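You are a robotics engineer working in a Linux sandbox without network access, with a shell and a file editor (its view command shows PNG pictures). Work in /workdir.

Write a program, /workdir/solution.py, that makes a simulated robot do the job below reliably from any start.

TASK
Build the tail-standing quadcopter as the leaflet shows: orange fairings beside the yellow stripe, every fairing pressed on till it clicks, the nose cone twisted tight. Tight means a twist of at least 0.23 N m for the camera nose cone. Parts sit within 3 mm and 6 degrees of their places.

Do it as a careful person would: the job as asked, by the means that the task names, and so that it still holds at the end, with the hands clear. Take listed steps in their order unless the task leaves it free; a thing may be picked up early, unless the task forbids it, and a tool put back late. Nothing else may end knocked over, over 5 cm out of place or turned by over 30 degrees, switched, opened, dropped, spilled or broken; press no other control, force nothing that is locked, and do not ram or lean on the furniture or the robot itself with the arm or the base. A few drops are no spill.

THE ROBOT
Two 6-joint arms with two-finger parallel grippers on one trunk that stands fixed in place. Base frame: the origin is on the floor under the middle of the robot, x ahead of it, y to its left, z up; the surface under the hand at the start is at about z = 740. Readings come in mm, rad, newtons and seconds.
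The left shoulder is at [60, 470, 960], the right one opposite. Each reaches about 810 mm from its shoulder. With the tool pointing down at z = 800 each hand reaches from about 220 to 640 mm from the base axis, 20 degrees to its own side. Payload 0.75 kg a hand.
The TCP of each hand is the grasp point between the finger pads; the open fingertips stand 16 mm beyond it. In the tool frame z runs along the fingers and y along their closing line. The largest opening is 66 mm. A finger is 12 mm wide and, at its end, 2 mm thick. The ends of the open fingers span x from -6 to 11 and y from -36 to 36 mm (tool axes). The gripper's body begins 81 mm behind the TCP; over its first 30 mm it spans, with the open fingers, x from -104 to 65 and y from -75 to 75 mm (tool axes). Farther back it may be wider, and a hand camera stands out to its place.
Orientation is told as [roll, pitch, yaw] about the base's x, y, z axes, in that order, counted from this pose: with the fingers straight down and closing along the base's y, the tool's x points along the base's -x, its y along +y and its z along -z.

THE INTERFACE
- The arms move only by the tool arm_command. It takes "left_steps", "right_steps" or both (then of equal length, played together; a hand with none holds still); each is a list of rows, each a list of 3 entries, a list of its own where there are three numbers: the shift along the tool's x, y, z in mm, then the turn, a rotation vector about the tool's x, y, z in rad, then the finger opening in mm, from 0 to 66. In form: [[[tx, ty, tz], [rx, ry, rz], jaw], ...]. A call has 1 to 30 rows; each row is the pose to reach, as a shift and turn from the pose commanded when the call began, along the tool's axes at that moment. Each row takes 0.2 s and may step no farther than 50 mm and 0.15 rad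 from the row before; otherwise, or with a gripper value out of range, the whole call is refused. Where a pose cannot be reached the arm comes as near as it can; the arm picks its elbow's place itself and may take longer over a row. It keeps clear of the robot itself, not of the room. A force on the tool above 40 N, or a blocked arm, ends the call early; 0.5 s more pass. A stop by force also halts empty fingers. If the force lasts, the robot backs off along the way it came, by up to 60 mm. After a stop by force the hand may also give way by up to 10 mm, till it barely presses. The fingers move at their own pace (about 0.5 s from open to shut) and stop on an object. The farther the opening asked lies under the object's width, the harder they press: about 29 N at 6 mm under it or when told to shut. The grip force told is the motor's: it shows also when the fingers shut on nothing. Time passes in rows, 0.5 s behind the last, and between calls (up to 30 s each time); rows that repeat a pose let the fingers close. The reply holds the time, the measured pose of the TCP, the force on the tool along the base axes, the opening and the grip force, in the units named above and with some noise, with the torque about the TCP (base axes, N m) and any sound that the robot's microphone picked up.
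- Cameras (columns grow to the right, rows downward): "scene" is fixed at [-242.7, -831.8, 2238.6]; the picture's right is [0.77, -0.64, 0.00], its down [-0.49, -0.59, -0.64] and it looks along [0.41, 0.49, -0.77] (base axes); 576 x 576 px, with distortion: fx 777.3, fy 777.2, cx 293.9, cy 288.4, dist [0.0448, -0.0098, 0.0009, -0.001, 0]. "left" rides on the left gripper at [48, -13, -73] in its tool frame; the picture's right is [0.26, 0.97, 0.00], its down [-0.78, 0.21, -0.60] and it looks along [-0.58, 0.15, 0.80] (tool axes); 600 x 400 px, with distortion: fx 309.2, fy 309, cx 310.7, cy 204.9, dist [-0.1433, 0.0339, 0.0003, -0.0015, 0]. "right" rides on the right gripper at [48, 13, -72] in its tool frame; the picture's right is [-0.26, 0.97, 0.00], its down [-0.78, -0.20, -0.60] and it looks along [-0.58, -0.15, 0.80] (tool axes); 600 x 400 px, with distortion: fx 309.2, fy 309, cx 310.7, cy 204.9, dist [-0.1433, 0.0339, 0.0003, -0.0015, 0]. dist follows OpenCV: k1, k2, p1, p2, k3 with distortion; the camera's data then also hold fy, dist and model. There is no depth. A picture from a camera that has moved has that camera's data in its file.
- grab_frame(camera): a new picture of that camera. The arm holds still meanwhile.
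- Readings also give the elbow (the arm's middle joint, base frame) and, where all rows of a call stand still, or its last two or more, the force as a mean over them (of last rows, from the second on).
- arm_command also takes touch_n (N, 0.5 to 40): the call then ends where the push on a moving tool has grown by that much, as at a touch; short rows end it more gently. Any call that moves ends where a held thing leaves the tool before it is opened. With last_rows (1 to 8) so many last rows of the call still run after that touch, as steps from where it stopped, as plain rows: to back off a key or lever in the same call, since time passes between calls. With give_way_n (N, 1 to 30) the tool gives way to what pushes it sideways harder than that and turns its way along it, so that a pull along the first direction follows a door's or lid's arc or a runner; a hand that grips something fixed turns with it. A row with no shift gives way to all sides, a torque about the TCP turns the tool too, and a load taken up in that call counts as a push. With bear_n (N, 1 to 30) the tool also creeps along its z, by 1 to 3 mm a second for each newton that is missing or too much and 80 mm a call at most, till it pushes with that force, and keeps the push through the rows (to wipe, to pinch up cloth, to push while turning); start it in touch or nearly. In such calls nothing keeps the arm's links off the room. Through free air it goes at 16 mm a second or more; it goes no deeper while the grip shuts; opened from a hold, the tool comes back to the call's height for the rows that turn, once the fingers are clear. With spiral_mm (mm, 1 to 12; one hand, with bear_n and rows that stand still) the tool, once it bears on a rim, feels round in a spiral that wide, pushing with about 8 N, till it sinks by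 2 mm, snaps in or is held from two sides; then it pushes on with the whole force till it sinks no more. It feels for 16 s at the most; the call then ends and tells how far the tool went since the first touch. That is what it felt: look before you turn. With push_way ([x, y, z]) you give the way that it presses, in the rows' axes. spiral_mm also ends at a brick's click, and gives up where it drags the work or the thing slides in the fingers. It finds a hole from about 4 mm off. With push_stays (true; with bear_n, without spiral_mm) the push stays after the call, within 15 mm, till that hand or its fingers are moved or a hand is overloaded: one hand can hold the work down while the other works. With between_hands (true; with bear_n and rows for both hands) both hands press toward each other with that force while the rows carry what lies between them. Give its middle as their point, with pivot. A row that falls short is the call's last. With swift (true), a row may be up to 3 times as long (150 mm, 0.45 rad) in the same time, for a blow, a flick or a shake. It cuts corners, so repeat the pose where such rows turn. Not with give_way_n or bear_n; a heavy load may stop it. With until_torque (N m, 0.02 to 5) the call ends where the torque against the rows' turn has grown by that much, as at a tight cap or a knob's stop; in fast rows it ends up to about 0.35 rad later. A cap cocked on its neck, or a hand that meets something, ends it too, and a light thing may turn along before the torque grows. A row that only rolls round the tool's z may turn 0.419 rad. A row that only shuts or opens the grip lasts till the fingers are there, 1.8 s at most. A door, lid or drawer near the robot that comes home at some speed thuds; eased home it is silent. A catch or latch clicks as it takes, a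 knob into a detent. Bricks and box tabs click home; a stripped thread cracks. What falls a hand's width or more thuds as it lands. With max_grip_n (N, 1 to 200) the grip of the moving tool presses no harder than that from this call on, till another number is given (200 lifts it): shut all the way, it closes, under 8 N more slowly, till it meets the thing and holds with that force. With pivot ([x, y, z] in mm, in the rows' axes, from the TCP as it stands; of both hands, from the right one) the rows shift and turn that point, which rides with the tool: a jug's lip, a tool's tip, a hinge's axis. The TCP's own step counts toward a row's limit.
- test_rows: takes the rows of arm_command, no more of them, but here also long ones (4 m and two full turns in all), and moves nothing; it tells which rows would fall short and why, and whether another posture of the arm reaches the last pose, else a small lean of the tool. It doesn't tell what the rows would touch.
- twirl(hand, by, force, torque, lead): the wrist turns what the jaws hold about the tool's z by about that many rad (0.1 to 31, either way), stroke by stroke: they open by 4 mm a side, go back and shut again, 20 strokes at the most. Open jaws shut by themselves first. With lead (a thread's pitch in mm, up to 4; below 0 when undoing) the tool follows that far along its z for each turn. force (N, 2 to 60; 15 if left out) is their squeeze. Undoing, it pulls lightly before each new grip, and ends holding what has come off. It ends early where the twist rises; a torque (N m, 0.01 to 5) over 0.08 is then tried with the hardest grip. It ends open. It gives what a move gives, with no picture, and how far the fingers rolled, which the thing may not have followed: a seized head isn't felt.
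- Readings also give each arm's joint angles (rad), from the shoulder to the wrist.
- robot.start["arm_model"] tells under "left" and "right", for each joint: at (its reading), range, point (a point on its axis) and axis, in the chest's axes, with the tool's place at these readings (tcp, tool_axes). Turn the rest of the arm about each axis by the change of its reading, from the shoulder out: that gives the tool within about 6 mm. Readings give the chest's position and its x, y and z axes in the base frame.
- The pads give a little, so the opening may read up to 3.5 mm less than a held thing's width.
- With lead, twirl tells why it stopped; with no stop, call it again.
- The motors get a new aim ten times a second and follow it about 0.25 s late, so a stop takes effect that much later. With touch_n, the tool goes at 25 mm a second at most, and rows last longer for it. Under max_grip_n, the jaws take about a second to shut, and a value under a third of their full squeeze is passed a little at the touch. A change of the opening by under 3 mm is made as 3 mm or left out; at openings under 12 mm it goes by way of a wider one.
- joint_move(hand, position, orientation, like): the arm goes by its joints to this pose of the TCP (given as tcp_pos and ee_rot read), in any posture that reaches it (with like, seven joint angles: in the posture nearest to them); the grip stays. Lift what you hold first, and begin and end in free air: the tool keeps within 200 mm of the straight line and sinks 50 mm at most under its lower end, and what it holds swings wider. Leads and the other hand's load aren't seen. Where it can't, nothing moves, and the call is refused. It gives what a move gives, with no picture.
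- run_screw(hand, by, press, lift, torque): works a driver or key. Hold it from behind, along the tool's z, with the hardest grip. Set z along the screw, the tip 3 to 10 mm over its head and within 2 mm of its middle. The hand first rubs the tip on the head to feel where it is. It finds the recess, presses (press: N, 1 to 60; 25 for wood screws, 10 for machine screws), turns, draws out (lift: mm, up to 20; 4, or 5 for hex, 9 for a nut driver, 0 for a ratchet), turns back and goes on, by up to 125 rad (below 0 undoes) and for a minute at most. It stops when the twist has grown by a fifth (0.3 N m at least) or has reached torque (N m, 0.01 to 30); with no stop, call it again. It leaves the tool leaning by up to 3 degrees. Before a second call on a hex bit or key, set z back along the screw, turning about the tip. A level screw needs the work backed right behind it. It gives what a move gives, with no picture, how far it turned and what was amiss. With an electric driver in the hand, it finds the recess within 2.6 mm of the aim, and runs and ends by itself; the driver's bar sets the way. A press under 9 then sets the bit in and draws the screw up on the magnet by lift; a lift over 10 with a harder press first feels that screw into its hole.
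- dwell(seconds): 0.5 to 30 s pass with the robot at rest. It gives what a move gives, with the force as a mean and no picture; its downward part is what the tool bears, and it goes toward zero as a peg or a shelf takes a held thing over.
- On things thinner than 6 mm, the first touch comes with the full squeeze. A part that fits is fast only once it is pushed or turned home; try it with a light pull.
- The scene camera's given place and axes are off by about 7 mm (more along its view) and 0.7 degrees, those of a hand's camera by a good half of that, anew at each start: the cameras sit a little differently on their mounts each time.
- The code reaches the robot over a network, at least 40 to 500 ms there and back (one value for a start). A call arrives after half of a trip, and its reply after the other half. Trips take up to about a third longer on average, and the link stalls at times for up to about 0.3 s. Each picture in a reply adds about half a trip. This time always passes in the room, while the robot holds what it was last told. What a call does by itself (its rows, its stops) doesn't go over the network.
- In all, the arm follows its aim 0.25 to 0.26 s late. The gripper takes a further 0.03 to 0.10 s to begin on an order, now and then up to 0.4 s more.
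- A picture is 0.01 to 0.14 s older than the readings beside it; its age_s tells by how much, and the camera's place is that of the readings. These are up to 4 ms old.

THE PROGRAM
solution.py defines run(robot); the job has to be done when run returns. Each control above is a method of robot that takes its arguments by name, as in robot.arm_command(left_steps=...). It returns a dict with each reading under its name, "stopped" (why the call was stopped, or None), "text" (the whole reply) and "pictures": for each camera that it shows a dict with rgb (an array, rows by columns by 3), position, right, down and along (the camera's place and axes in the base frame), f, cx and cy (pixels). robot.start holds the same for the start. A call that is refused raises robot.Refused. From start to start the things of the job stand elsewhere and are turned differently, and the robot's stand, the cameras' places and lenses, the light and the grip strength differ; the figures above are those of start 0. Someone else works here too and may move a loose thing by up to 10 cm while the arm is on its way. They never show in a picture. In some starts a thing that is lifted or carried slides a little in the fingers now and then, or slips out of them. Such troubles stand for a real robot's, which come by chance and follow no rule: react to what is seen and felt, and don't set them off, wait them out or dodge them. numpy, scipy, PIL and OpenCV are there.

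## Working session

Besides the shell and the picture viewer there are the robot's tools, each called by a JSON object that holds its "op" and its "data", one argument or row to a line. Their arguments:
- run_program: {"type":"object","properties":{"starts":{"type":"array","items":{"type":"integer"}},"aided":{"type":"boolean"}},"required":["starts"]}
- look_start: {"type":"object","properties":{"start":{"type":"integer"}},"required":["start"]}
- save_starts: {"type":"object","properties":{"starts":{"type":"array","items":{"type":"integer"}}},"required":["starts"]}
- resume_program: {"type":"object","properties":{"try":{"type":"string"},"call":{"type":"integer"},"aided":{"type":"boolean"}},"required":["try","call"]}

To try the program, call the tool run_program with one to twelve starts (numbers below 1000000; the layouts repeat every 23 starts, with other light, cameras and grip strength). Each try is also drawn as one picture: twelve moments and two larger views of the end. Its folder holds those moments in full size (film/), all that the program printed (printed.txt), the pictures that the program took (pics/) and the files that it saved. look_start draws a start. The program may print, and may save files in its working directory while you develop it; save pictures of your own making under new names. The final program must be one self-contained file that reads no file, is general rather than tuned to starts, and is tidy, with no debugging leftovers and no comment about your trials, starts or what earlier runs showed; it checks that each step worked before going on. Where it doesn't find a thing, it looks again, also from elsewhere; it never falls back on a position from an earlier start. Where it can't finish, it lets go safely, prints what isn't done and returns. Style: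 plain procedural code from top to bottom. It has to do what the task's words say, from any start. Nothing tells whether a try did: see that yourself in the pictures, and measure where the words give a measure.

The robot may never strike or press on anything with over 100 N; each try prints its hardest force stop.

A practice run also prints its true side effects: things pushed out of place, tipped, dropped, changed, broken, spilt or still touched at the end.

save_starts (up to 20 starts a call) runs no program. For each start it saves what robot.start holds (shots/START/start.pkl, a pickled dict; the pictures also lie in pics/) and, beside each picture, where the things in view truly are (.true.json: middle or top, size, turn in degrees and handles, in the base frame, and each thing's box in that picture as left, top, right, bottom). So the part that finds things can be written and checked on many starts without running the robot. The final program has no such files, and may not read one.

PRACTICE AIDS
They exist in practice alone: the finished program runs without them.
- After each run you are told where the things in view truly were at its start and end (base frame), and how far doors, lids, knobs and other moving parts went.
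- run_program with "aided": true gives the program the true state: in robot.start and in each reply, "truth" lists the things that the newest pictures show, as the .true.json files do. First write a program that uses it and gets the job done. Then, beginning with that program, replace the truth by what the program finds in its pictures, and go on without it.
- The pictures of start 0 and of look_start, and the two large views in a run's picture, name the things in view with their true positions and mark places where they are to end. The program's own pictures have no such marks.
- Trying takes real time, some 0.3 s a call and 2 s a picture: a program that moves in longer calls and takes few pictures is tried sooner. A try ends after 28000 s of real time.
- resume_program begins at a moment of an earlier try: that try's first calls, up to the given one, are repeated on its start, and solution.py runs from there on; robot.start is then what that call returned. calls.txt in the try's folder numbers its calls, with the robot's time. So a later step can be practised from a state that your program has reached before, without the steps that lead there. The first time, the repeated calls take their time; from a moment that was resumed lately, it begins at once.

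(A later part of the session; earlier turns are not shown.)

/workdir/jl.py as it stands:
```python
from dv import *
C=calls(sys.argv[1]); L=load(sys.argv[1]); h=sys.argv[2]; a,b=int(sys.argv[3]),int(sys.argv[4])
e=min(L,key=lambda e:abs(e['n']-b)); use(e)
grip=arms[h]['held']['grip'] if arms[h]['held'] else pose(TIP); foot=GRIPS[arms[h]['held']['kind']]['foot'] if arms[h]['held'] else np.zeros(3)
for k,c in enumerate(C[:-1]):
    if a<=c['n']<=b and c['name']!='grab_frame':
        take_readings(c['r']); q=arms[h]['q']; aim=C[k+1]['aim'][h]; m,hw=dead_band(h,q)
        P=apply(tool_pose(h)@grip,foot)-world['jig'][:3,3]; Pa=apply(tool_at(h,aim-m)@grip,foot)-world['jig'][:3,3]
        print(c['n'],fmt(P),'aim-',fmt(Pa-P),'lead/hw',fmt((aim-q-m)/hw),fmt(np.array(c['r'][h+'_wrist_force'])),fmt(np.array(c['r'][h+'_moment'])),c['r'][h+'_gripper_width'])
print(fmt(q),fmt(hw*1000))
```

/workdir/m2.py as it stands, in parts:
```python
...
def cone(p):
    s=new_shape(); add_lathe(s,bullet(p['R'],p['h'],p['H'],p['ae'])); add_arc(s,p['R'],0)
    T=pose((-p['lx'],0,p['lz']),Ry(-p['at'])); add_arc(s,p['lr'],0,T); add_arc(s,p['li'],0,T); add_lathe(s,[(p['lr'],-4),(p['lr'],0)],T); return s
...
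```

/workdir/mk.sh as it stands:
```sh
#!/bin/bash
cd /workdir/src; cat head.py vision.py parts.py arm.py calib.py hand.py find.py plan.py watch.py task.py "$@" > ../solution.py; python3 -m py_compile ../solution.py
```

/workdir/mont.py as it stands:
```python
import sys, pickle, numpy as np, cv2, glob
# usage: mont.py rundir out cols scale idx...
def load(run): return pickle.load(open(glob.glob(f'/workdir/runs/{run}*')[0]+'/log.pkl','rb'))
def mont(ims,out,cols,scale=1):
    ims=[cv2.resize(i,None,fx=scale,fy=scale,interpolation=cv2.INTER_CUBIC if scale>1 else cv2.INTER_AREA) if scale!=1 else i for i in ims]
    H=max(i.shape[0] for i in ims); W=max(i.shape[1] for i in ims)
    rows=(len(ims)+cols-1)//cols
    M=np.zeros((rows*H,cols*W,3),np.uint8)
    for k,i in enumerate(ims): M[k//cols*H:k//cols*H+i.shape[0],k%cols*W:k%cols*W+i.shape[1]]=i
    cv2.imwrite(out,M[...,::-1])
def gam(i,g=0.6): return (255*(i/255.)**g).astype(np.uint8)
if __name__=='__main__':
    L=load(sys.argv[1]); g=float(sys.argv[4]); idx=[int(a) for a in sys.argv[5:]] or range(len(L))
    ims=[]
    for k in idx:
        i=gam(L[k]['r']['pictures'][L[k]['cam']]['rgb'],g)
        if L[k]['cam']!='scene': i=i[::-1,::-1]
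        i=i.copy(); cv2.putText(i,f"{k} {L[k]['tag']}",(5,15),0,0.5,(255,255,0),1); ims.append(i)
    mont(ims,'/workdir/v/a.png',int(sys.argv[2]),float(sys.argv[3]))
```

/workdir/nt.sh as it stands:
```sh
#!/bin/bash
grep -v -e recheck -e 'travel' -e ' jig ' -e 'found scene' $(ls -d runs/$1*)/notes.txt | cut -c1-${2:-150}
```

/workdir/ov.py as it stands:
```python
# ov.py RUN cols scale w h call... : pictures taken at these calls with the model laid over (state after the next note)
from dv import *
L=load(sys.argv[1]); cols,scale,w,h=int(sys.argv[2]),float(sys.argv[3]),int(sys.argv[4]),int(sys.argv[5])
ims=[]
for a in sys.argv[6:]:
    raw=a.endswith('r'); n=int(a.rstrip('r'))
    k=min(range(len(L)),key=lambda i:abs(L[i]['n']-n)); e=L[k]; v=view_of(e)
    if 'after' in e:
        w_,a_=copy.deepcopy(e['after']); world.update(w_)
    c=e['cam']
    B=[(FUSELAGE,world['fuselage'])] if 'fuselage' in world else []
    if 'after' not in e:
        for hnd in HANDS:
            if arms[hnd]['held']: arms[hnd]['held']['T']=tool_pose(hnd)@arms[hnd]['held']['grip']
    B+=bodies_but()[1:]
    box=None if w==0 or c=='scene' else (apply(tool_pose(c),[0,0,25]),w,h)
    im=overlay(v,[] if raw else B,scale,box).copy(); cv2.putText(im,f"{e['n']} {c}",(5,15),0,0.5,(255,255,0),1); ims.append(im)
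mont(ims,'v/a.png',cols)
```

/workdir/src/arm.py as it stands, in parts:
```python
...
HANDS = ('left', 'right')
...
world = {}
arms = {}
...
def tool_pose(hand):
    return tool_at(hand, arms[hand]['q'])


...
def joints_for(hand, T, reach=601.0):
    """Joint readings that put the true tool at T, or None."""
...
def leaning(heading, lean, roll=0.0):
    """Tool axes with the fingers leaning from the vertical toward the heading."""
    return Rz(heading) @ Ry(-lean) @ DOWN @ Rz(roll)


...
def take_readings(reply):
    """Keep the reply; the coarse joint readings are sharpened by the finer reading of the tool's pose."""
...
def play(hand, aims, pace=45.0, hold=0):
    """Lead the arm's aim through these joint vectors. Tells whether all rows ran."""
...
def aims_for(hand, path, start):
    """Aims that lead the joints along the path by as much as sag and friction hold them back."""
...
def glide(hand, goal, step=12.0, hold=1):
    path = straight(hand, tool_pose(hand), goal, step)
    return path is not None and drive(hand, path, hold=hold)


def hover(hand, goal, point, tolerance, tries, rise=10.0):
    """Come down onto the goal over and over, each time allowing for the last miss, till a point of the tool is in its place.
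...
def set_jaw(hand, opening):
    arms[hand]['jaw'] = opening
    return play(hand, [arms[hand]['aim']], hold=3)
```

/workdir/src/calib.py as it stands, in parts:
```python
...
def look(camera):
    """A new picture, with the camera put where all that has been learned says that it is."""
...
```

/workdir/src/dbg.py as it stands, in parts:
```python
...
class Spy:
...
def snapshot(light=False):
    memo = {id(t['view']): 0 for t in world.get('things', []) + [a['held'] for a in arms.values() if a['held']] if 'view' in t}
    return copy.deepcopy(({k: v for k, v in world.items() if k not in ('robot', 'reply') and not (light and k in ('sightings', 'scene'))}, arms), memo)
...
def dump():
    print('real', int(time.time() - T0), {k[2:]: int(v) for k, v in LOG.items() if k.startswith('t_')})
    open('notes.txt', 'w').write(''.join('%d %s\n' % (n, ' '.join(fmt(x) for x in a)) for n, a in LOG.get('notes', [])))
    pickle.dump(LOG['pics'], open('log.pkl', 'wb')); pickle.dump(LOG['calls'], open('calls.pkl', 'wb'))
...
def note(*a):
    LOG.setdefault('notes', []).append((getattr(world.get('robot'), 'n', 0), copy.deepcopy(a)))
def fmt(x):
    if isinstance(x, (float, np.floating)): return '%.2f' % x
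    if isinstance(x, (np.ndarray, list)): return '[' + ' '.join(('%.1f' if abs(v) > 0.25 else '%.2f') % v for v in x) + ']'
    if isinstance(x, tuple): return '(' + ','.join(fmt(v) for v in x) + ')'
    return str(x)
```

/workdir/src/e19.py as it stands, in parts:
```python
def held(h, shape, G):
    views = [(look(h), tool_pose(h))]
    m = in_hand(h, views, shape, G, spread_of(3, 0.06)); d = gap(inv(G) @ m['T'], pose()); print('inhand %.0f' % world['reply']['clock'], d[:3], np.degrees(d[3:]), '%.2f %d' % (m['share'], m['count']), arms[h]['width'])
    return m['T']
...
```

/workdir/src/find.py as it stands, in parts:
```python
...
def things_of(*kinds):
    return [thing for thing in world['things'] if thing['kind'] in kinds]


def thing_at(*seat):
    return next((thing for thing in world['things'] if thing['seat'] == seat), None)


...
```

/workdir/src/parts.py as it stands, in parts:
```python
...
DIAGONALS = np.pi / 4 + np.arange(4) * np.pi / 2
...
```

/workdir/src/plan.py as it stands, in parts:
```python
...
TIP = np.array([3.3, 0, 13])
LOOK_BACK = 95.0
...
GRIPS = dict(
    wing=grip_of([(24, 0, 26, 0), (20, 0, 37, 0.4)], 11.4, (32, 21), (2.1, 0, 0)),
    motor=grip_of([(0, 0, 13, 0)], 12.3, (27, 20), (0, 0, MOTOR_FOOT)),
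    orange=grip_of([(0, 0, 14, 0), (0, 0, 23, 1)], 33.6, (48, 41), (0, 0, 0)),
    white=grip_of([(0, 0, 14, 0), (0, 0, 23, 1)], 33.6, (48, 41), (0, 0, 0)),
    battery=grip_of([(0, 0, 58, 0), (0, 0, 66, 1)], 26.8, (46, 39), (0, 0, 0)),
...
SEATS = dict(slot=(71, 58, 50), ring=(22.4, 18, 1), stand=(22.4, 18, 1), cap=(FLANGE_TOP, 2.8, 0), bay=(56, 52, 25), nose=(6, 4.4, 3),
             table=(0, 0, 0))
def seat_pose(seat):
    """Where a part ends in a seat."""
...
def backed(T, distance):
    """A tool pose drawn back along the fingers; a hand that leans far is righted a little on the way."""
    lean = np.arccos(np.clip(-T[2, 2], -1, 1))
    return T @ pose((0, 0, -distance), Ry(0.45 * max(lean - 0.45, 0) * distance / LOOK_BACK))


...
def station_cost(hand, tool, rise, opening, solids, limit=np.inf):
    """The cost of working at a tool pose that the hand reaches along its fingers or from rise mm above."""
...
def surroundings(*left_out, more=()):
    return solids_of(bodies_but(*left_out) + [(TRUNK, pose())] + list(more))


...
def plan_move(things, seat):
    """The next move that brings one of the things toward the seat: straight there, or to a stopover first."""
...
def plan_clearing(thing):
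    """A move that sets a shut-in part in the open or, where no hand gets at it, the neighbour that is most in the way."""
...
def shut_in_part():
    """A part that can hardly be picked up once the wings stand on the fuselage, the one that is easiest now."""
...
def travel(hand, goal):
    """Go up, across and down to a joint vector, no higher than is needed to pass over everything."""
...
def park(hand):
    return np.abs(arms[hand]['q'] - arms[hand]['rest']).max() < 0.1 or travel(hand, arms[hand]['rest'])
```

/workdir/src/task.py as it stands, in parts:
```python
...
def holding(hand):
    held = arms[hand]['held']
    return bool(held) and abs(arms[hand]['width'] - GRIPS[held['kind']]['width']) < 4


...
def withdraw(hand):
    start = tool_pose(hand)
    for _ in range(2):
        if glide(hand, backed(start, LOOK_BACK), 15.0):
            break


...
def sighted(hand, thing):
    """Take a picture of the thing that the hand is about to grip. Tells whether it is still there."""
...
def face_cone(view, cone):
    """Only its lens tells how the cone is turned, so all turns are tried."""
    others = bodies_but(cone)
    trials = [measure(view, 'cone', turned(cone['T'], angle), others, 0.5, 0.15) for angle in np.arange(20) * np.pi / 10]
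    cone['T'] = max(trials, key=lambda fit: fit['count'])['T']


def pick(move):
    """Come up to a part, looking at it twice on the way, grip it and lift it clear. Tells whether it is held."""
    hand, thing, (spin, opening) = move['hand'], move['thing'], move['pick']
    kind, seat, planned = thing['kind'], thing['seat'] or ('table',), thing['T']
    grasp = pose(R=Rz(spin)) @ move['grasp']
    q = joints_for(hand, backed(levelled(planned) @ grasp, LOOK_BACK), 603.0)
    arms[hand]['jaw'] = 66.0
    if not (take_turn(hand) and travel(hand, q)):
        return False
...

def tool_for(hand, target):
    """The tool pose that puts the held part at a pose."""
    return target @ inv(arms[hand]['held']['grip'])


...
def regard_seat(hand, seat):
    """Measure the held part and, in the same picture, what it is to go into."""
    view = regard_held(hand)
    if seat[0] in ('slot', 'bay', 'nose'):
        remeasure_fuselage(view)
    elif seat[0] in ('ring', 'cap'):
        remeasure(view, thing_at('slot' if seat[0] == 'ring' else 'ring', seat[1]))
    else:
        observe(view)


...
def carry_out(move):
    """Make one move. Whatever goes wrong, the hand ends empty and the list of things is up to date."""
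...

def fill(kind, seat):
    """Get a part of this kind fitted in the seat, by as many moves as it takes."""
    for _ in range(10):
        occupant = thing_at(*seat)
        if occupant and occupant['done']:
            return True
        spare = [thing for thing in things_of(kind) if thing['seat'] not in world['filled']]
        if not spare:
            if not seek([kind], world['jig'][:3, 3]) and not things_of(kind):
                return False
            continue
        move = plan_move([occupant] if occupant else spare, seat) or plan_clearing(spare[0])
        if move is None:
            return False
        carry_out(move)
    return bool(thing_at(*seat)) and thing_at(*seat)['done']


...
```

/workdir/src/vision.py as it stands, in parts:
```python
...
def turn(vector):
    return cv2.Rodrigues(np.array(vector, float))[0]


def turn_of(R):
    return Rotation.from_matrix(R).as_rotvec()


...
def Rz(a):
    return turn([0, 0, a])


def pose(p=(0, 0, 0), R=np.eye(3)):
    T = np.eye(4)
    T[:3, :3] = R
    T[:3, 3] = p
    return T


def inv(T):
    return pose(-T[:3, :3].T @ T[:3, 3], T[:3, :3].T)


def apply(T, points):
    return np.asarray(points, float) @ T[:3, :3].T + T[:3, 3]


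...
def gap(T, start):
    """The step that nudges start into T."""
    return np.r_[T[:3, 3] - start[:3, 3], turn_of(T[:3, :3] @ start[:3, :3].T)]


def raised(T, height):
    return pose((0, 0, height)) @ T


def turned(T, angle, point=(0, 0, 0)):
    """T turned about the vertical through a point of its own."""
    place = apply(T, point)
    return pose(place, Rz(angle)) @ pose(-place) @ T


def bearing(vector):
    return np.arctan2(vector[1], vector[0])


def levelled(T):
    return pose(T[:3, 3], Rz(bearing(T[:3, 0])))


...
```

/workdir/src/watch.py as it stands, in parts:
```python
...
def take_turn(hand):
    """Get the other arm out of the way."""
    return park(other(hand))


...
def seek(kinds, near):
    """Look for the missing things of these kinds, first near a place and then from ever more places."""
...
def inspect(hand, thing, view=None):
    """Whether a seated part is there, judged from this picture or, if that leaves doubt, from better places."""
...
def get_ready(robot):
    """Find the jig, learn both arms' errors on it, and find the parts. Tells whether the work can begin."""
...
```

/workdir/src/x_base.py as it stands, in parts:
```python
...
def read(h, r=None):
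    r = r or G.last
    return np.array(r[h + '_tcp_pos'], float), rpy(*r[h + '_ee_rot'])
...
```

```bash
cd /workdir && python3 - <<'E'
s=open('src/task.py').read()
a=s.index("def pick(move)"); b=s.index("def tool_for(")
s=s[:a]+'''def approach(hand, thing, grasp, opening):
    """Bring the open fingers around a part, looking at it twice on the way. Tells whether they got there."""
    planned = thing['T']
    q = joints_for(hand, backed(levelled(planned) @ grasp, LOOK_BACK), 603.0)
    arms[hand]['jaw'] = 66.0
    if q is None or not (take_turn(hand) and travel(hand, q)):
        return False
    for distance in (40, 0):
        if not sighted(hand, thing):
            break
        goal, moved = levelled(thing['T']) @ grasp, gap(thing['T'], planned)
        if np.linalg.norm(moved[:3]) > 25 or abs(moved[5]) > 0.35 or station_cost(hand, goal, 10, opening, surroundings(thing)) == np.inf:
            note('replan', thing['kind'], moved)
            break
        arms[hand]['jaw'] = opening
        if not glide(hand, backed(goal, distance) if distance else raised(goal, 5)):
            break
        if not distance and hover(hand, goal, TIP, 1.1, 4, 5.0):
            return True
    withdraw(hand)
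    return False


def squeezed(grip, kind):
    """A part's pose in the tool's frame after the shutting fingers have centred it and squared its flat faces."""
    if kind in ('wing', 'battery'):
        face = grip[:3, np.abs(grip[1, :2]).argmax()]
        grip = pose(TIP, turn(np.cross(face * np.sign(face[1]), [0, 1, 0]))) @ pose(-TIP) @ grip
    return pose((0, -apply(grip, GRIPS[kind]['points'][0, :3])[1], 0)) @ grip


def pick(move):
    """Grip a part and lift it clear. Tells whether it is held."""
    hand, thing, (spin, opening) = move['hand'], move['thing'], move['pick']
    rim = SEATS[thing['seat'][0]][0] if thing['seat'] else 0
    if not approach(hand, thing, pose(R=Rz(spin)) @ move['grasp'], opening):
        return False
    thing.update(grip=squeezed(inv(tool_pose(hand)) @ thing['T'], thing['kind']), seat=('hand', hand), clear=0.7, done=False)
    arms[hand]['held'] = thing
    set_jaw(hand, 0)
    note('gripped', thing['kind'], hand, arms[hand]['width'], world['reply'][hand + '_grasp_force'])
    if holding(hand):
        glide(hand, raised(tool_pose(hand), rim + 16), 5.0)
    return holding(hand)


'''+s[b:]
a=s.index("def fill(")
s=s[:a]+'''# ---------------------------------------------------------------- twisting the nose cone

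TIGHT_TWIST, SURE_TWIST, THREAD_DROP = 0.45, 0.72, 2.0


def plan_stroke(cone):
    """The hand, first grasp and length of the best clockwise stroke that the cone can be given."""
    solids, step, best = surroundings(cone), np.pi / 36, (-np.inf, None)
    for hand, lean in itertools.product(HANDS, np.radians((33, 40, 46, 52))):
        start = bearing(cone['T'][:3, 3] - arms[hand]['shoulder']) - bearing(cone['T'][:3, 0]) + 14 * step
        grasps = [pose([0, 0, 19] - R @ TIP, R) for R in (leaning(start - k * step, lean) for k in range(29))]
        costs = [station_cost(hand, levelled(cone['T']) @ grasp, 6, 66, solids) for grasp in grasps]
        for first, count in itertools.product(range(17), range(4, 13)):
            worth = 0.5 * count - max(costs[first:first + count + 1])
            if worth > best[0]:
                best = worth, (hand, grasps[first], count * step)
    return best[1]


def stroke(hand, cone, length):
    """Shut the fingers on the cone and turn it clockwise till it resists. Gives the greatest twist that was felt."""
    set_jaw(hand, 0)
    start, axis, twist = tool_pose(hand), cone['T'][:3, 3], 0.0
    angles = np.arange(0.04, length, 0.04)
    path = [joints_for(hand, pose(axis - [0, 0, THREAD_DROP * angle], Rz(-angle)) @ pose(-axis) @ start, 604.5) for angle in angles]
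    aims = aims_for(hand, list(itertools.takewhile(lambda q: q is not None, path)), arms[hand]['q'])
    while aims and twist < SURE_TWIST and abs(arms[hand]['width'] - GRIPS['cone']['width']) < 4:
        count = 1 if twist > TIGHT_TWIST else 2
        if not play(hand, aims[:count], hold=2):
            break
        aims, twist = aims[count:], max(twist, world['reply'][hand + '_moment'][2])
        note('twist', np.degrees(gap(tool_pose(hand), start)[5]), world['reply'][hand + '_moment'][2], world['heard'][:30])
    cone['T'] = turned(cone['T'], gap(tool_pose(hand), start)[5])
    set_jaw(hand, 66)
    withdraw(hand)
    return twist


def tighten(cone):
    """Twist the cone stroke by stroke till it stops against a twist well over the one that is asked. Tells whether it did."""
    for _ in range(7):
        plan = plan_stroke(cone)
        if plan is None:
            return False
        hand, grasp, length = plan
        if approach(hand, cone, grasp, 66):
            before = cone['T']
            twist = stroke(hand, cone, length)
            view = look(hand)
            face_cone(view, cone)
            if not inspect(hand, cone, view):
                return False
            note('stroke', hand, twist, np.degrees(bearing((inv(world['fuselage']) @ cone['T'])[:3, 0])), cone['T'][2, 3] - world['jig'][2, 3])
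            if twist > SURE_TWIST or (twist > TIGHT_TWIST and abs(gap(cone['T'], before)[5]) < 0.1):
                return True
    return False


# ---------------------------------------------------------------- the job

def make_room():
    """Before anything is built, set the parts in the open that the quadcopter would shut in."""
    for _ in range(8):
        thing = shut_in_part()
        move = thing and plan_clearing(thing)
        if not move:
            return
        carry_out(move)


def steps():
    """The leaflet's steps as (kind, seat); within each step the seats far from the robot come first."""
    far_first = sorted(range(4), key=lambda k: -seat_pose(('slot', k))[:2, 3] @ [1, 0.1])
    return ([('wing', ('slot', k)) for k in far_first] + [('motor', ('ring', k)) for k in far_first]
            + [('orange' if np.cos(DIAGONALS[k]) < 0 else 'white', ('cap', k)) for k in far_first]
            + [('battery', ('bay', 0)), ('cone', ('nose', 0))])


def open_steps():
    return [(kind, seat) for kind, seat in steps() if not (thing_at(*seat) and thing_at(*seat)['done'])]


def advance(kind, seat):
    """Make one move toward filling a seat. Tells whether there was one to make."""
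    earlier = [seat for _, seat in steps()[:steps().index((kind, seat))]]
    if all(thing['seat'] in earlier for thing in things_of(kind)):
        seek([kind], world['jig'][:3, 3])
    spare = [thing for thing in things_of(kind) if thing['seat'] not in earlier and thing['misses'] < 4]
    spare = [thing for thing in spare if thing['seat'] == seat] or spare
    move = spare and (plan_move(spare, seat) or plan_clearing(spare[0]))
    if move:
        carry_out(move)
    return bool(move)


def build():
    """Do the leaflet's steps in their order. Gives a list of what isn't done."""
    make_room()
    for _ in range(70):
        if not (open_steps() and advance(*open_steps()[0])):
            break
        stage()
    if open_steps():
        return ['%s in %s %d' % (kind, *seat) for kind, seat in open_steps()]
    return [] if tighten(thing_at('nose', 0)) else ['twisting the nose cone tight']
'''
s=s.replace('''    """Measure the held part and, in the same picture, what it is to go into."""''','''    """Measure the held part and, in the same picture, what it is to go into."""''')
open('src/task.py','w').write(s)
s=open('src/dbg.py').read()
s+='''def stage():
    take_readings(world['robot'].dwell(seconds=0.5))
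    pickle.dump((world['robot'].n, snapshot()), open(f"cp_{world['robot'].n}.pkl", 'wb')); note('CP', len(open_steps()), 'open', world['reply']['clock'])
'''
open('src/dbg.py','w').write(s)
E
cat > src/full.py <<'E'
@guarded
def run(robot):
    if not get_ready(Spy(robot)): return print('not ready')
    stage()
    print('undone', build()[:2])
    park('left'); park('right')
E
./mk.sh dbg.py full.py
```

```text
(no output)
```

{"op": "run_program", "data": {
  "starts": [1,4]
}}

```text
start 1: the program ran to its end; ended at 2724 s after 1295 calls; force stops 10, the hardest at 40 N; side effects: none; picture: runs/024_start1/film.png
truly, at the start (base frame, mm): wing middle [577.0, 123.0, 772.0], turned -33.0 degrees; wing motor middle [320.0, -119.0, 771.0], turned 38.0 degrees; wing middle [485.0, 238.0, 772.0], turned 11.0 degrees; wing motor middle [353.0, -161.0, 771.0], turned 38.0 degrees; wing middle [579.0, 304.0, 772.0], turned -6.0 degrees; wing motor middle [386.0, -204.0, 771.0], turned 38.0 degrees; wing middle [567.0, 390.0, 772.0], turned 41.0 degrees; wing motor middle [419.0, -246.0, 771.0], turned 38.0 degrees; blue battery middle [641.0, -166.0, 777.0], turned -46.0 degrees; white fairing middle [512.0, -232.0, 761.0], turned 28.0 degrees; white fairing middle [647.0, -254.0, 761.0], turned 18.0 degrees; orange fairing middle [511.0, -145.0, 761.0], turned -5.0 degrees; orange fairing middle [514.0, -320.0, 761.0], turned -28.0 degrees; camera nose cone middle [744.0, -196.0, 778.0], turned -64.0 degrees; striped fuselage middle [525.0, 0.0, 812.0], turned -90.0 degrees; scrap tray middle [545.0, -980.0, 752.0], turned -90.0 degrees
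truly, at the end (base frame, mm): wing middle [569.0, -45.0, 838.0], turned -45.0 degrees; wing motor middle [588.0, -64.0, 811.0], turned 7.0 degrees; wing middle [570.0, 44.0, 838.0], turned 45.0 degrees; wing motor middle [590.0, 64.0, 811.0], turned -6.0 degrees; wing middle [480.0, -44.0, 838.0], turned -135.0 degrees; wing motor middle [419.0, -72.0, 753.0], turned -82.0 degrees; wing middle [481.0, 44.0, 838.0], turned 136.0 degrees; wing motor middle [461.0, 62.0, 811.0], turned 80.0 degrees; blue battery middle [641.0, -166.0, 777.0], turned -46.0 degrees; white fairing middle [512.0, -232.0, 761.0], turned 28.0 degrees; white fairing middle [647.0, -254.0, 761.0], turned 18.0 degrees; orange fairing middle [511.0, -145.0, 761.0], turned -5.0 degrees; orange fairing middle [514.0, -320.0, 761.0], turned -28.0 degrees; camera nose cone middle [744.0, -196.0, 778.0], turned -64.0 degrees
undone ['motor in ring 2', 'white in cap 0']
real 2827 {'joint_move': 16, 'arm_command': 2409, 'grab_frame': 300, 'dwell': 19}

start 4: the program ran to its end; ended at 2643 s after 1329 calls; force stops 0; side effects: none; picture: runs/024_start4/film.png
truly, at the start (base frame, mm): wing middle [468.0, 154.0, 772.0], turned -32.0 degrees; wing motor middle [382.0, -145.0, 771.0], turned 11.0 degrees; wing middle [546.0, 243.0, 772.0], turned 7.0 degrees; wing motor middle [393.0, -198.0, 771.0], turned 11.0 degrees; wing middle [514.0, 309.0, 772.0], turned -4.0 degrees; wing motor middle [403.0, -251.0, 771.0], turned 11.0 degrees; wing middle [519.0, 402.0, 772.0], turned 7.0 degrees; wing motor middle [414.0, -304.0, 771.0], turned 11.0 degrees; blue battery middle [633.0, -116.0, 777.0], turned -31.0 degrees; white fairing middle [624.0, -238.0, 761.0],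 turned -10.0 degrees; white fairing middle [692.0, -352.0, 761.0], turned 18.0 degrees; orange fairing middle [541.0, -186.0, 761.0], turned -6.0 degrees; orange fairing middle [568.0, -260.0, 761.0], turned 4.0 degrees; camera nose cone middle [722.0, -230.0, 778.0], turned -85.0 degrees; motor stand middle [398.0, -225.0, 759.0], turned -79.0 degrees; striped fuselage middle [525.0, 0.0, 812.0], turned -90.0 degrees
truly, at the end (base frame, mm): wing middle [569.0, 45.0, 838.0], turned 46.0 degrees; wing motor middle [588.0, 64.0, 811.0], turned 24.0 degrees; wing middle [570.0, -44.0, 838.0], turned -45.0 degrees; wing motor middle [463.0, 64.0, 811.0], turned 11.0 degrees; wing middle [482.0, 45.0, 838.0], turned 134.0 degrees; wing motor middle [589.0, -63.0, 811.0], turned 180.0 degrees; wing middle [481.0, -44.0, 838.0], turned -135.0 degrees; wing motor middle [535.0, -89.0, 770.0], turned 172.0 degrees; blue battery middle [633.0, -116.0, 777.0], turned -31.0 degrees; white fairing middle [624.0, -238.0, 761.0], turned -10.0 degrees; white fairing middle [692.0, -352.0, 761.0], turned 18.0 degrees; orange fairing middle [541.0, -186.0, 761.0], turned -6.0 degrees; orange fairing middle [568.0, -260.0, 761.0], turned 4.0 degrees; camera nose cone middle [722.0, -230.0, 778.0], turned -85.0 degrees
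undone ['motor in ring 2', 'white in cap 0']
real 2838 {'joint_move': 3, 'arm_command': 2481, 'grab_frame': 259, 'dwell': 12}
```

```bash
cd /workdir; ls runs | tail -3
```

```text
023_start0
024_start1
024_start4
```

```bash
cd /workdir; ./nt.sh 024_start1 110 | grep -v -e ' held ' -e ' fuselage ' -e ' hover ' | awk '{print}' | head -190
```

```text
28 seated motor (stand,0) [-0.14 -0.12 0.06 -0.00] 0.63 1.00 0.34
28 seated motor (stand,1) [0.00 -0.05 -0.17 -0.00] 0.76 1.00 0.27
28 seated motor (stand,2) [0.02 -0.06 0.3 0.00] 0.65 1.00 0.34
28 seated motor (stand,3) [0.14 0.4 -0.23 -0.00] 0.62 1.00 0.34
49 found left wing [538.5 146.9 739.4] 1.47
53 stripe [130.5 -150.0 -50.0 -170.0]
55 found left white [642.0 -252.6 739.2] 1.35
56 CP 14 open 140.40
56 MOVE wing left (table,(350,120,0.52)) 2.82 0.00
63 gripped wing left 11.50 32.40
73 CP 14 open 170.50
73 MOVE wing right (slot,0) 0.31 38.00
84 gripped wing right 11.50 32.50
94 probe (slot,0) 0 [-0.03 -0.19 55.8] [1.9 1.6 3.6]
96 release (slot,0) 32.77
103 seated wing (slot,0) [0.21 -1.1 -0.5 -0.00] 0.69 0.91 0.92
104 CP 13 open 238.90
104 MOVE wing left (slot,3) 2.80 38.00
111 gripped wing left 11.50 33.20
122 probe (slot,3) 0 [-0.12 -0.14 53.8] [2.5 -1.7 2.4]
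123 release (slot,3) 44.84
130 seated wing (slot,3) [0.3 0.09 -1.0 -0.00] 0.68 0.93 0.92
131 CP 12 open 294.10
131 MOVE wing left (slot,1) 0.96 20.00
140 gripped wing left 11.50 32.70
150 probe (slot,1) 0 [0.15 0.3 54.2] [-0.6 1.5 2.0]
155 release (slot,1) 0.37
158 seated wing (slot,1) [0.4 -0.6 0.20 0.00] 0.54 0.72 0.73
159 CP 11 open 353.20
159 MOVE wing left (table,(295,120,4.71)) 2.58 0.00
166 gripped wing left 11.50 32.70
176 CP 11 open 382.60
176 MOVE wing right (slot,2) 0.08 20.00
185 gripped wing right 11.50 33.20
193 probe (slot,2) 0 [0.18 -0.15 56.8] [1.0 1.9 3.2]
198 release (slot,2) 0.45
201 seated wing (slot,2) [0.4 -0.03 0.5 -0.00] 0.72 0.61 0.69
202 CP 10 open 435.50
202 MOVE motor left (ring,0) 0.84 46.00
206 found left white [644.8 -255.5 739.2] 1.40
206 seated motor (stand,1) [-0.5 0.5 0.4 0.00] 0.48 1.00 0.34
208 seated motor (stand,1) [-0.3 0.09 0.3 0.00] 0.44 1.00 0.34
211 gripped motor left 12.30 32.70
212 LOST motor [345.9 -153.4 825.3]
216 seated motor (stand,1) [0.6 -0.4 -0.5 0.00] 0.41 1.00 0.34
216 seated motor (ring,2) [-0.6 0.9 -1.6 0.00] 0.26 0.88 0.30
216 seated motor (ring,3) [-0.02 0.8 -0.08 -0.00] 0.31 0.73 0.28
218 seated motor (stand,1) [-0.8 -1.5 -0.8 0.00] 0.56 0.94 0.41
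219 CP 10 open 475.10
219 MOVE motor left (ring,0) 0.84 46.00
221 seated motor (stand,1) [-0.8 0.9 0.6 0.00] 0.47 1.00 0.34
223 seated motor (stand,1) [-0.3 1.0 0.9 0.00] 0.44 1.00 0.34
226 gripped motor left 12.30 32.70
229 seated wing (slot,0) [0.05 -0.09 0.7 0.01] 0.63 0.70 0.85
238 seated wing (slot,0) [0.18 0.11 0.8 0.00] 0.71 0.01 0.78
238 probe (ring,0) 0 [-0.23 -2.5 23.9] [-2.4 2.6 7.0]
244 seated wing (slot,0) [-0.11 -0.16 0.8 0.01] 0.69 0.02 0.67
244 probe (ring,0) 0 [-0.5 -0.06 15.5] [3.2 -0.6 2.6]
247 release (ring,0) -0.38
250 seated motor (ring,0) [-0.5 -0.4 -0.16 -2.3] 0.61 0.98 0.34
251 CP 9 open 538.50
251 MOVE motor right (ring,3) 1.27 40.00
254 seated motor (stand,3) [-0.17 1.1 -0.5 0.00] 0.49 1.00 0.34
256 seated motor (stand,3) [-0.4 1.0 -0.07 -0.00] 0.55 1.00 0.34
259 gripped motor right 12.60 32.80
263 seated wing (slot,3) [-0.18 0.7 0.10 0.02] 0.81 0.94 0.69
273 probe (ring,3) 0 [-15.6 -20.2 60.1] [-23.0 -11.4 14.4]
284 seated wing (slot,3) [0.7 0.8 0.7 0.05] 0.67 0.89 0.41
284 probe (ring,3) 0 [-17.6 -25.9 39.9] [-23.1 -12.6 5.5]
295 seated wing (slot,3) [1.4 1.3 0.8 0.03] 0.73 0.92 0.46
295 probe (ring,3) 0 [-18.7 -28.3 39.1] [-28.4 -14.0 7.3]
306 seated wing (slot,3) [1.2 1.6 0.8 0.02] 0.77 0.80 0.48
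306 probe (ring,3) 0 [-19.1 -31.6 17.4] [10.3 5.5 -0.10]
317 seated wing (slot,3) [1.2 1.4 0.8 0.02] 0.87 0.92 0.47
317 probe (ring,3) 0 [-20.1 -32.3 8.9] [17.5 10.6 -3.4]
328 seated wing (slot,3) [1.8 2.0 0.9 0.02] 0.77 0.93 0.42
328 probe (ring,3) 0 [-16.9 -27.1 32.6] [-21.9 -11.2 3.6]
339 seated wing (slot,3) [1.4 2.0 1.1 0.02] 0.80 0.75 0.48
339 probe (ring,3) 0 [-19.5 -30.1 18.6] [12.1 6.1 -1.7]
350 seated wing (slot,3) [1.6 1.9 1.1 0.02] 0.79 0.94 0.50
350 probe (ring,3) 0 [-19.7 -30.6 22.0] [10.1 6.4 -0.10]
361 seated wing (slot,3) [1.2 1.8 1.0 0.02] 0.77 0.94 0.49
361 probe (ring,3) 0 [-19.4 -31.8 18.9] [-9.0 -4.8 -1.7]
372 seated wing (slot,3) [1.4 1.8 1.5 0.02] 0.81 0.94 0.48
372 probe (ring,3) 0 [-19.8 -29.5 24.6] [9.3 5.5 0.4]
383 seated wing (slot,3) [1.2 1.8 1.1 0.02] 0.80 0.92 0.49
383 probe (ring,3) 0 [-19.8 -31.5 18.8] [-8.2 -3.1 -1.8]
394 seated wing (slot,3) [1.5 1.9 1.2 0.02] 0.76 0.93 0.49
394 probe (ring,3) 0 [-18.6 -30.4 32.5] [-15.5 -7.6 0.3]
405 seated wing (slot,3) [1.2 1.6 1.2 0.02] 0.79 0.95 0.51
405 probe (ring,3) 0 [-21.0 -32.4 20.3] [7.9 3.9 0.10]
416 seated wing (slot,3) [1.1 1.6 1.3 0.02] 0.78 0.91 0.48
416 probe (ring,3) 0 [-20.7 -29.3 21.3] [-12.1 -6.5 1.5]
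427 seated wing (slot,3) [1.4 2.0 1.2 0.03] 0.72 0.94 0.53
427 probe (ring,3) 0 [-21.2 -30.1 31.4] [-8.1 -2.9 2.9]
438 seated wing (slot,3) [1.2 1.8 1.4 0.02] 0.81 0.91 0.49
438 probe (ring,3) 0 [-21.4 -31.3 18.7] [10.5 5.6 -0.5]
442 seated wing (slot,2) [0.5 -0.25 0.6 -0.01] 0.67 0.87 0.86
448 seated wing (slot,2) [0.5 -0.20 0.13 -0.01] 0.73 0.97 0.49
448 probe (ring,2) 0 [0.24 0.5 17.4] [1.0 0.9 2.8]
451 release (ring,2) -0.15
454 seated motor (ring,2) [0.5 -0.8 -0.05 2.1] 0.71 1.00 0.34
455 CP 8 open 956.80
455 MOVE motor right (ring,3) 1.44 46.00
457 seated motor (ring,2) [0.9 -0.7 -0.3 2.1] 0.76 1.00 0.34
459 seated motor (ring,2) [0.5 -1.1 0.21 2.1] 0.72 0.95 0.34
464 gripped motor right 12.30 33.10
468 seated wing (slot,3) [0.9 2.0 1.2 0.00] 0.78 0.95 0.75
470 seated wing (slot,3) [1.5 2.0 1.2 0.01] 0.72 0.95 0.73
470 probe (ring,3) 0 [-17.4 -47.1 31.4] [-8.6 -5.1 0.8]
473 seated wing (slot,3) [1.6 2.2 0.6 0.01] 0.76 0.97 0.82
473 probe (ring,3) 0 [-18.4 -48.0 35.4] [-0.4 0.6 -3.9]
475 seated wing (slot,3) [1.5 2.0 1.2 0.00] 0.73 0.78 0.65
475 probe (ring,3) 0 [-19.6 -51.0 16.6] [8.4 3.9 0.00]
478 seated wing (slot,3) [1.6 2.3 1.3 0.01] 0.78 0.94 0.75
478 probe (ring,3) 0 [-17.1 -43.7 37.8] [15.9 7.9 -2.2]
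481 seated wing (slot,3) [1.8 2.3 1.4 0.01] 0.74 0.97 0.81
481 probe (ring,3) 0 [-18.9 -46.8 34.9] [20.4 9.4 -3.7]
484 seated wing (slot,3) [1.5 2.5 -0.6 -0.00] 0.74 0.94 0.81
484 probe (ring,3) 0 [-17.7 -47.0 36.2] [17.9 8.6 -3.0]
487 seated wing (slot,3) [1.9 2.4 1.3 0.00] 0.77 0.95 0.76
487 probe (ring,3) 0 [-17.8 -45.5 36.4] [-6.2 -2.8 -3.3]
489 seated wing (slot,3) [1.8 2.2 1.1 -0.00] 0.73 0.74 0.55
489 probe (ring,3) 0 [-19.0 -50.4 9.1] [18.5 8.3 -3.4]
492 seated wing (slot,3) [1.8 2.4 1.1 0.00] 0.76 0.95 0.70
492 probe (ring,3) 0 [-16.9 -42.9 34.2] [19.1 8.8 -3.6]
495 seated wing (slot,3) [1.8 2.4 1.3 0.00] 0.74 0.96 0.79
495 probe (ring,3) 0 [-18.5 -47.2 35.1] [20.6 9.2 -2.9]
498 seated wing (slot,3) [2.0 2.4 1.2 0.00] 0.74 0.96 0.78
498 probe (ring,3) 0 [-19.0 -46.8 34.4] [19.3 9.3 -4.8]
501 seated wing (slot,3) [1.9 2.5 1.2 0.00] 0.73 0.96 0.78
501 probe (ring,3) 0 [-18.8 -47.4 34.1] [-3.0 -0.6 -4.0]
504 seated wing (slot,3) [1.8 2.3 0.5 0.00] 0.77 0.97 0.75
504 probe (ring,3) 0 [-17.0 -44.2 42.3] [-9.9 -4.5 -1.9]
507 seated wing (slot,3) [1.7 2.5 1.9 0.01] 0.74 0.97 0.79
507 probe (ring,3) 0 [-18.4 -44.9 43.1] [3.8 3.8 0.10]
510 seated wing (slot,3) [1.7 2.2 1.2 0.00] 0.74 0.97 0.81
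510 probe (ring,3) 0 [-18.3 -47.1 38.9] [-7.2 -2.7 -3.7]
513 seated wing (slot,3) [1.9 2.6 1.5 0.01] 0.75 0.97 0.76
513 probe (ring,3) 0 [-17.2 -44.8 44.0] [6.3 3.9 -0.5]
518 seated wing (slot,2) [-0.23 -0.06 0.9 0.00] 0.67 0.88 0.78
524 seated wing (slot,2) [-0.11 0.3 0.3 0.01] 0.70 0.82 0.57
524 probe (ring,2) 0 [-0.16 0.8 16.5] [0.10 1.0 3.8]
528 release (ring,2) -0.35
531 seated motor (ring,2) [0.5 -0.4 -0.16 2.1] 0.80 0.99 0.34
532 CP 8 open 1075.90
532 MOVE motor right (ring,3) 1.41 40.00
534 seated motor (stand,2) [-0.20 0.3 0.24 -0.00] 0.46 1.00 0.34
536 seated motor (stand,2) [-0.12 0.16 0.22 0.00] 0.47 1.00 0.34
541 gripped motor right 12.30 33.20
545 seated wing (slot,3) [1.2 2.3 0.7 -0.00] 0.72 0.97 0.92
555 seated wing (slot,3) [1.9 2.3 1.3 0.03] 0.68 0.95 0.83
555 probe (ring,3) 0 [-24.3 -44.2 46.9] [-16.4 -7.4 7.2]
566 seated wing (slot,3) [2.2 2.5 1.3 0.01] 0.64 0.96 0.89
566 probe (ring,3) 0 [-25.0 -49.2 33.1] [-16.2 -8.4 2.2]
577 seated wing (slot,3) [1.8 2.4 1.5 0.01] 0.73 0.96 0.84
577 probe (ring,3) 0 [-27.0 -49.3 24.1] [6.5 4.2 1.4]
588 seated wing (slot,3) [1.9 2.1 1.0 0.01] 0.72 0.80 0.69
588 probe (ring,3) 0 [-26.5 -52.1 12.4] [18.1 10.4 -4.1]
599 seated wing (slot,3) [1.7 2.0 1.1 0.01] 0.71 0.85 0.71
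599 probe (ring,3) 0 [-26.4 -52.1 14.7] [10.9 5.8 -3.0]
610 seated wing (slot,3) [2.2 2.3 0.8 0.01] 0.74 0.97 0.89
610 probe (ring,3) 0 [-24.4 -50.4 26.7] [-17.8 -8.8 2.8]
621 seated wing (slot,3) [-0.22 0.7 3.1 0.04] 0.65 0.94 0.80
621 probe (ring,3) 0 [-28.0 -50.9 16.3] [12.5 7.5 -1.9]
632 seated wing (slot,3) [-0.19 -0.04 0.9 0.06] 0.66 0.96 0.83
632 probe (ring,3) 0 [-28.6 -52.5 19.5] [11.0 6.2 -2.1]
643 seated wing (slot,3) [0.4 0.8 0.8 0.04] 0.66 0.97 0.89
643 probe (ring,3) 0 [-30.3 -57.8 27.7] [-14.1 -6.2 0.9]
654 seated wing (slot,3) [0.8 1.2 0.9 0.03] 0.68 0.97 0.88
654 probe (ring,3) 0 [-26.7 -51.3 23.7] [-14.1 -7.9 0.00]
665 seated wing (slot,3) [1.0 1.3 1.0 0.03] 0.69 0.97 0.89
665 probe (ring,3) 0 [-28.5 -54.5 24.1] [-11.0 -3.4 1.4]
676 seated wing (slot,3) [1.7 2.0 1.0 0.01] 0.69 0.97 0.89
676 probe (ring,3) 0 [-28.4 -53.9 25.3] [-15.0 -8.5 0.6]
687 seated wing (slot,3) [1.5 2.1 1.2 0.01] 0.73 0.97 0.89
687 probe (ring,3) 0 [-25.8 -50.9 25.1] [-17.4 -9.1 1.1]
698 seated wing (slot,3) [1.9 2.3 1.3 0.01] 0.74 0.97 0.84
698 probe (ring,3) 0 [-25.0 -48.8 23.1] [-0.10 -0.4 -0.9]
709 seated wing (slot,3) [1.9 2.1 1.3 0.01] 0.74 0.96 0.82
709 probe (ring,3) 0 [-25.0 -49.4 21.1] [12.7 8.0 -1.1]
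720 seated wing (slot,3) [1.7 2.0 1.3 0.01] 0.76 0.96 0.89
720 probe (ring,3) 0 [-25.4 -51.3 25.9] [-14.1 -7.3 1.2]
730 probe (stand,2) 0 [0.5 0.3 16.5] [-0.4 2.2 3.7]
733 release (stand,2) -0.49
736 seated motor (stand,2) [1.1 -0.6 -0.3 0.00] 0.47 1.00 0.34
737 CP 8 open 1495.40
737 MOVE motor right (ring,3) 1.46 40.00
739 seated motor (stand,0) [-0.05 -0.21 0.13 -0.00] 0.65 1.00 0.34
741 seated motor (stand,0) [0.11 -0.3 0.01 -0.00] 0.69 0.96 0.34
```

```bash
cd /workdir && python3 jl.py 024_start1 left 209 213; sed -n '/^211 /,/^219 /p' runs/024_start1/notes.txt | cut -c1-130; echo; ./nt.sh 024_start1 130 | grep -e MOVE -e LOST -e '!!' -e release -e gripped -e found | sed -n '28,100p'; echo ======;  ./nt.sh 024_start4 130 | grep -e MOVE -e LOST -e '!!' -e release -e gripped -e found -e 'probe (slot' -e replan
```

```text
209 [-173.9 -159.8 54.6] aim- [3.3 0.6 -5.8] lead/hw [1.2 1.0 -1.3 3.3 -0.7 -2.6] [-5.2 14.4 4.2] [0.13 0.02 0.04] 26.9
210 [-172.3 -160.0 50.9] aim- [-2.9 -1.3 -7.1] lead/hw [-1.1 0.9 -0.4 4.1 -3.5 -1.6] [-5.4 16.3 4.0] [-0.03 -0.03 0.02] 26.9
211 [-172.6 -160.6 50.7] aim- [-2.6 -0.7 -7.0] lead/hw [-1.0 0.8 -0.01 4.8 -3.5 -1.9] [-5.7 16.1 3.1] [-0.12 -0.03 0.00] 12.3
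212 [-172.5 -158.2 74.1] aim- [0.00 0.00 0.00] lead/hw [0.00 0.00 0.00 0.00 0.00 -0.00] [-1.5 3.2 0.8] [-0.11 0.03 -0.09] 0.0
213 [-172.4 -157.0 73.6] aim- [-0.14 -1.2 0.5] lead/hw [0.02 0.01 0.01 1.0 -2.7 -0.03] [-3.5 9.8 -0.20] [-0.15 -0.04 -0.02] 0.0
[-1.2 1.0 1.0 0.6 0.6 -1.0] [3.6 15.6 7.9 2.4 2.5 4.0]
211 gripped motor left 12.30 32.70
212 !! stopped in row 6 (left hand): the held thing left the tool; the commanded pose is now the measured one 
212 LOST motor [345.9 -153.4 825.3]
216 recheck stand [-0.4 0.6 0.4 0.00] 0.82 1.00 0.39
216 recheck orange [0.08 -0.07 -0.4 -0.00] 1.00 1.00 1.00
216 recheck white [0.6 -0.3 -0.3 -0.00] 0.63 1.00 1.00
216 seated motor (stand,1) [0.6 -0.4 -0.5 0.00] 0.41 1.00 0.34
216 seated motor (ring,2) [-0.6 0.9 -1.6 0.00] 0.26 0.88 0.30
216 seated motor (ring,3) [-0.02 0.8 -0.08 -0.00] 0.31 0.73 0.28
216 travel 165 30.00
218 recheck stand [-0.6 -0.3 0.06 -0.00] 0.77 0.93 0.41
218 recheck orange [2.1 -3.9 0.07 0.00] 0.88 0.94 0.80
218 seated motor (stand,1) [-0.8 -1.5 -0.8 0.00] 0.56 0.94 0.41
219 CP 10 open 475.10

259 gripped motor right 12.60 32.80
451 release (ring,2) -0.15
455 MOVE motor right (ring,3) 1.44 46.00
464 gripped motor right 12.30 33.10
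528 release (ring,2) -0.35
532 MOVE motor right (ring,3) 1.41 40.00
541 gripped motor right 12.30 33.20
733 release (stand,2) -0.49
737 MOVE motor right (ring,3) 1.46 40.00
746 gripped motor right 12.30 33.00
761 release (stand,1) -0.79
765 MOVE motor right (ring,3) 1.90 40.00
769 MOVE motor right (ring,3) 1.93 40.00
777 gripped motor right 12.30 33.10
779 !! stopped in row 12 (right hand): the held thing left the tool; the commanded pose is now the measured one heard: thud
779 LOST motor [403.0 -188.5 953.3]
834 found right white [513.3 -233.9 739.7] 1.34
857 found right leaflet [809.4 130.7 739.8] 1.09
875 MOVE motor right (ring,3) 1.99 46.00
884 gripped motor right 12.30 33.60
916 !! stopped in row 3 (right hand): the force on the tool passed its limit at 40 N (the readings are from after the 
946 release (ring,2) -0.09
950 MOVE motor right (ring,3) 2.34 40.00
957 gripped motor right 12.30 32.70
990 !! stopped in row 7 (right hand): the force on the tool passed its limit at 40 N (the readings are from after the 
1000 !! stopped in row 6 (right hand): the force on the tool passed its limit at 40 N (the readings are from after the 
1008 !! stopped in row 8 (right hand): the force on the tool passed its limit at 40 N (the readings are from after the 
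1018 !! stopped in row 7 (right hand): the force on the tool passed its limit at 40 N (the readings are from after the 
1029 !! stopped in row 8 (right hand): the force on the tool passed its limit at 40 N (the readings are from after the 
1040 !! stopped in row 7 (right hand): the force on the tool passed its limit at 40 N (the readings are from after the 
1060 !! stopped in row 8 (right hand): the force on the tool passed its limit at 40 N (the readings are from after the 
1083 !! stopped in row 6 (right hand): the force on the tool passed its limit at 40 N (the readings are from after the 
1128 !! stopped in row 8 (right hand): the force on the tool passed its limit at 40 N (the readings are from after the 
1145 release (ring,3) -0.08
1149 MOVE motor right (ring,1) 2.44 46.00
1156 gripped motor right 12.30 33.30
1167 release (ring,1) 0.38
1197 found right battery [639.3 -166.3 739.6] 0.93
1210 found right white [510.4 -232.0 739.5] 1.56
1248 found right white [645.7 -255.6 739.3] 1.49
1248 found right white [510.0 -232.1 739.7] 0.99
======
25 found right battery [634.8 -118.5 740.5] 1.03
56 found left white [691.8 -350.1 739.9] 1.43
57 MOVE wing left (table,(350,120,0.52)) 2.90 0.00
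65 gripped wing left 11.50 32.70
75 MOVE wing right (slot,0) 0.39 38.00
86 gripped wing right 11.40 33.30
99 probe (slot,0) 0 [-0.5 0.4 57.3] [5.0 4.5 3.2]
101 release (slot,0) 34.76
109 MOVE wing left (slot,3) 0.67 38.00
116 gripped wing left 11.40 33.20
130 probe (slot,3) 0 [-1.3 0.04 56.3] [5.5 -4.6 3.5]
133 release (slot,3) 33.56
141 MOVE wing left (slot,1) 2.09 20.00
152 gripped wing left 11.40 32.80
167 probe (slot,1) 0 [0.5 -0.3 56.2] [1.4 -2.1 3.9]
173 release (slot,1) 0.41
177 MOVE wing left (table,(295,60,4.71)) 2.58 0.00
184 gripped wing left 11.50 33.70
194 MOVE wing right (slot,2) 0.08 20.00
205 gripped wing right 11.50 33.10
219 probe (slot,2) 0 [-4.0 -0.18 71.1] [6.2 5.3 12.7]
233 probe (slot,2) 0 [-0.3 -0.23 55.6] [2.8 2.5 4.3]
238 release (slot,2) 0.40
242 MOVE motor left (ring,0) 0.84 46.00
248 found left white [693.3 -351.5 739.9] 1.35
253 gripped motor left 12.20 32.70
341 release (ring,0) 0.31
347 MOVE motor right (ring,3) 1.30 40.00
353 found right white [693.8 -350.9 739.6] 1.40
355 MOVE motor right (ring,3) 1.40 40.00
362 gripped motor right 12.50 33.30
574 release (ring,2) -0.35
578 MOVE motor right (ring,3) 1.50 40.00
586 gripped motor right 12.50 32.70
695 !! stopped in row 6 (right hand): the held thing left the tool; the commanded pose is now the measured one 
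695 LOST motor [535.2 -92.1 872.9]
701 found right battery [636.3 -112.9 737.9] 1.07
809 MOVE motor right (ring,3) 1.55 46.00
819 gripped motor right 12.30 32.40
879 release (ring,2) -0.29
883 MOVE motor right (ring,3) 1.77 40.00
890 gripped motor right 12.50 33.00
1002 !!  right hand out of reach, approached as far as the arm can: row 3 (row 3: joint 2 at its end (1 is at the shoulder); short
1094 release (stand,0) 0.15
1098 MOVE motor right (ring,3) 1.83 40.00
1108 gripped motor right 12.30 33.20
1124 release (ring,3) 0.63
1128 MOVE motor left (ring,1) 1.23 33.00
1140 gripped motor left 12.50 32.40
1210 release (ring,1) 0.65
1257 found right white [691.7 -349.6 740.0] 1.75
1279 found right battery [632.0 -113.9 740.3] 0.96
```

```bash
cd /workdir && cat > sl.py <<'E'
from dv import *
for run in sys.argv[1:]:
    L=load(run); print(run)
    for e in L:
        h=e['cam']
        if h in HANDS and e['snap'][1][h]['held'] and 'after' in e and e['after'][1][h]['held']:
            a=e['snap'][1][h]['held']; b=e['after'][1][h]['held']; D_=b['grip']@inv(a['grip'])
            sh=apply(D_,TIP)-TIP; r=turn_of(D_[:3,:3]); sh0=D_[:3,3]
            if np.linalg.norm(sh)>1.6 or np.linalg.norm(r)>0.05: print(e['n'],h,a['kind'],'tip',fmt(sh),'tcp',fmt(sh0),fmt(r),'%.2f'%b['clear'],e['state'][h+'_gripper_width'], 'lean %d'%np.degrees(np.arccos(-a['grip'][2,2])))
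E
python3 sl.py 023 024_start1 024_start4 | cut -c1-120
```

```text
023
175 left wing tip [-3.5 0.12 3.0] tcp [-2.7 -0.13 2.8] [-0.02 -0.06 0.01] 0.65 11.3 lean 19
204 left wing tip [4.8 0.07 0.6] tcp [4.3 0.05 0.8] [-0.00 0.04 0.00] 0.79 11.4 lean 10
221 right wing tip [-3.3 -0.13 3.7] tcp [-2.8 -0.03 3.6] [0.01 -0.04 0.00] 0.66 11.4 lean 20
024_start1
143 left wing tip [-4.4 -0.04 3.0] tcp [-3.7 -0.07 2.9] [-0.00 -0.05 0.01] 0.71 11.2 lean 19
416 right motor tip [2.4 -0.04 3.4] tcp [2.4 0.00 3.4] [0.00 0.00 -0.00] 0.68 12.3 lean 38
518 right motor tip [2.4 0.04 2.0] tcp [2.4 0.09 2.0] [0.00 -0.00 -0.00] 0.61 12.3 lean 45
610 right motor tip [2.2 -0.01 2.7] tcp [2.2 -0.02 2.7] [-0.00 -0.00 0.00] 0.66 12.3 lean 38
1096 right motor tip [1.6 -0.05 1.9] tcp [1.6 -0.14 1.9] [-0.01 0.00 0.00] 0.66 12.3 lean 39
024_start4
328 left motor tip [-0.04 -0.07 -0.5] tcp [-0.9 0.09 -0.21] [0.01 0.07 -0.01] 0.55 12.5 lean 48
387 right motor tip [4.0 -0.03 4.0] tcp [4.1 -0.04 4.0] [-0.00 -0.01 0.00] 0.66 12.3 lean 39
497 right motor tip [1.7 0.04 1.8] tcp [1.7 0.05 1.8] [0.00 -0.00 -0.00] 0.58 12.2 lean 39
666 right motor tip [1.7 -0.00 2.0] tcp [1.7 0.03 2.0] [0.00 0.00 -0.00] 0.63 12.3 lean 39
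688 right motor tip [1.6 0.04 1.6] tcp [1.6 0.06 1.6] [0.00 -0.00 -0.00] 0.66 12.3 lean 39
1143 left motor tip [-0.4 -0.04 1.9] tcp [-0.4 0.3 1.9] [0.02 0.00 -0.01] 0.60 12.5 lean 32
```

```bash
cd /workdir && python3 ov.py 024_start1 4 2 220 200 208 216 229 238 244 250 263 442 448 454 776 783
```

```text
(no output)
```

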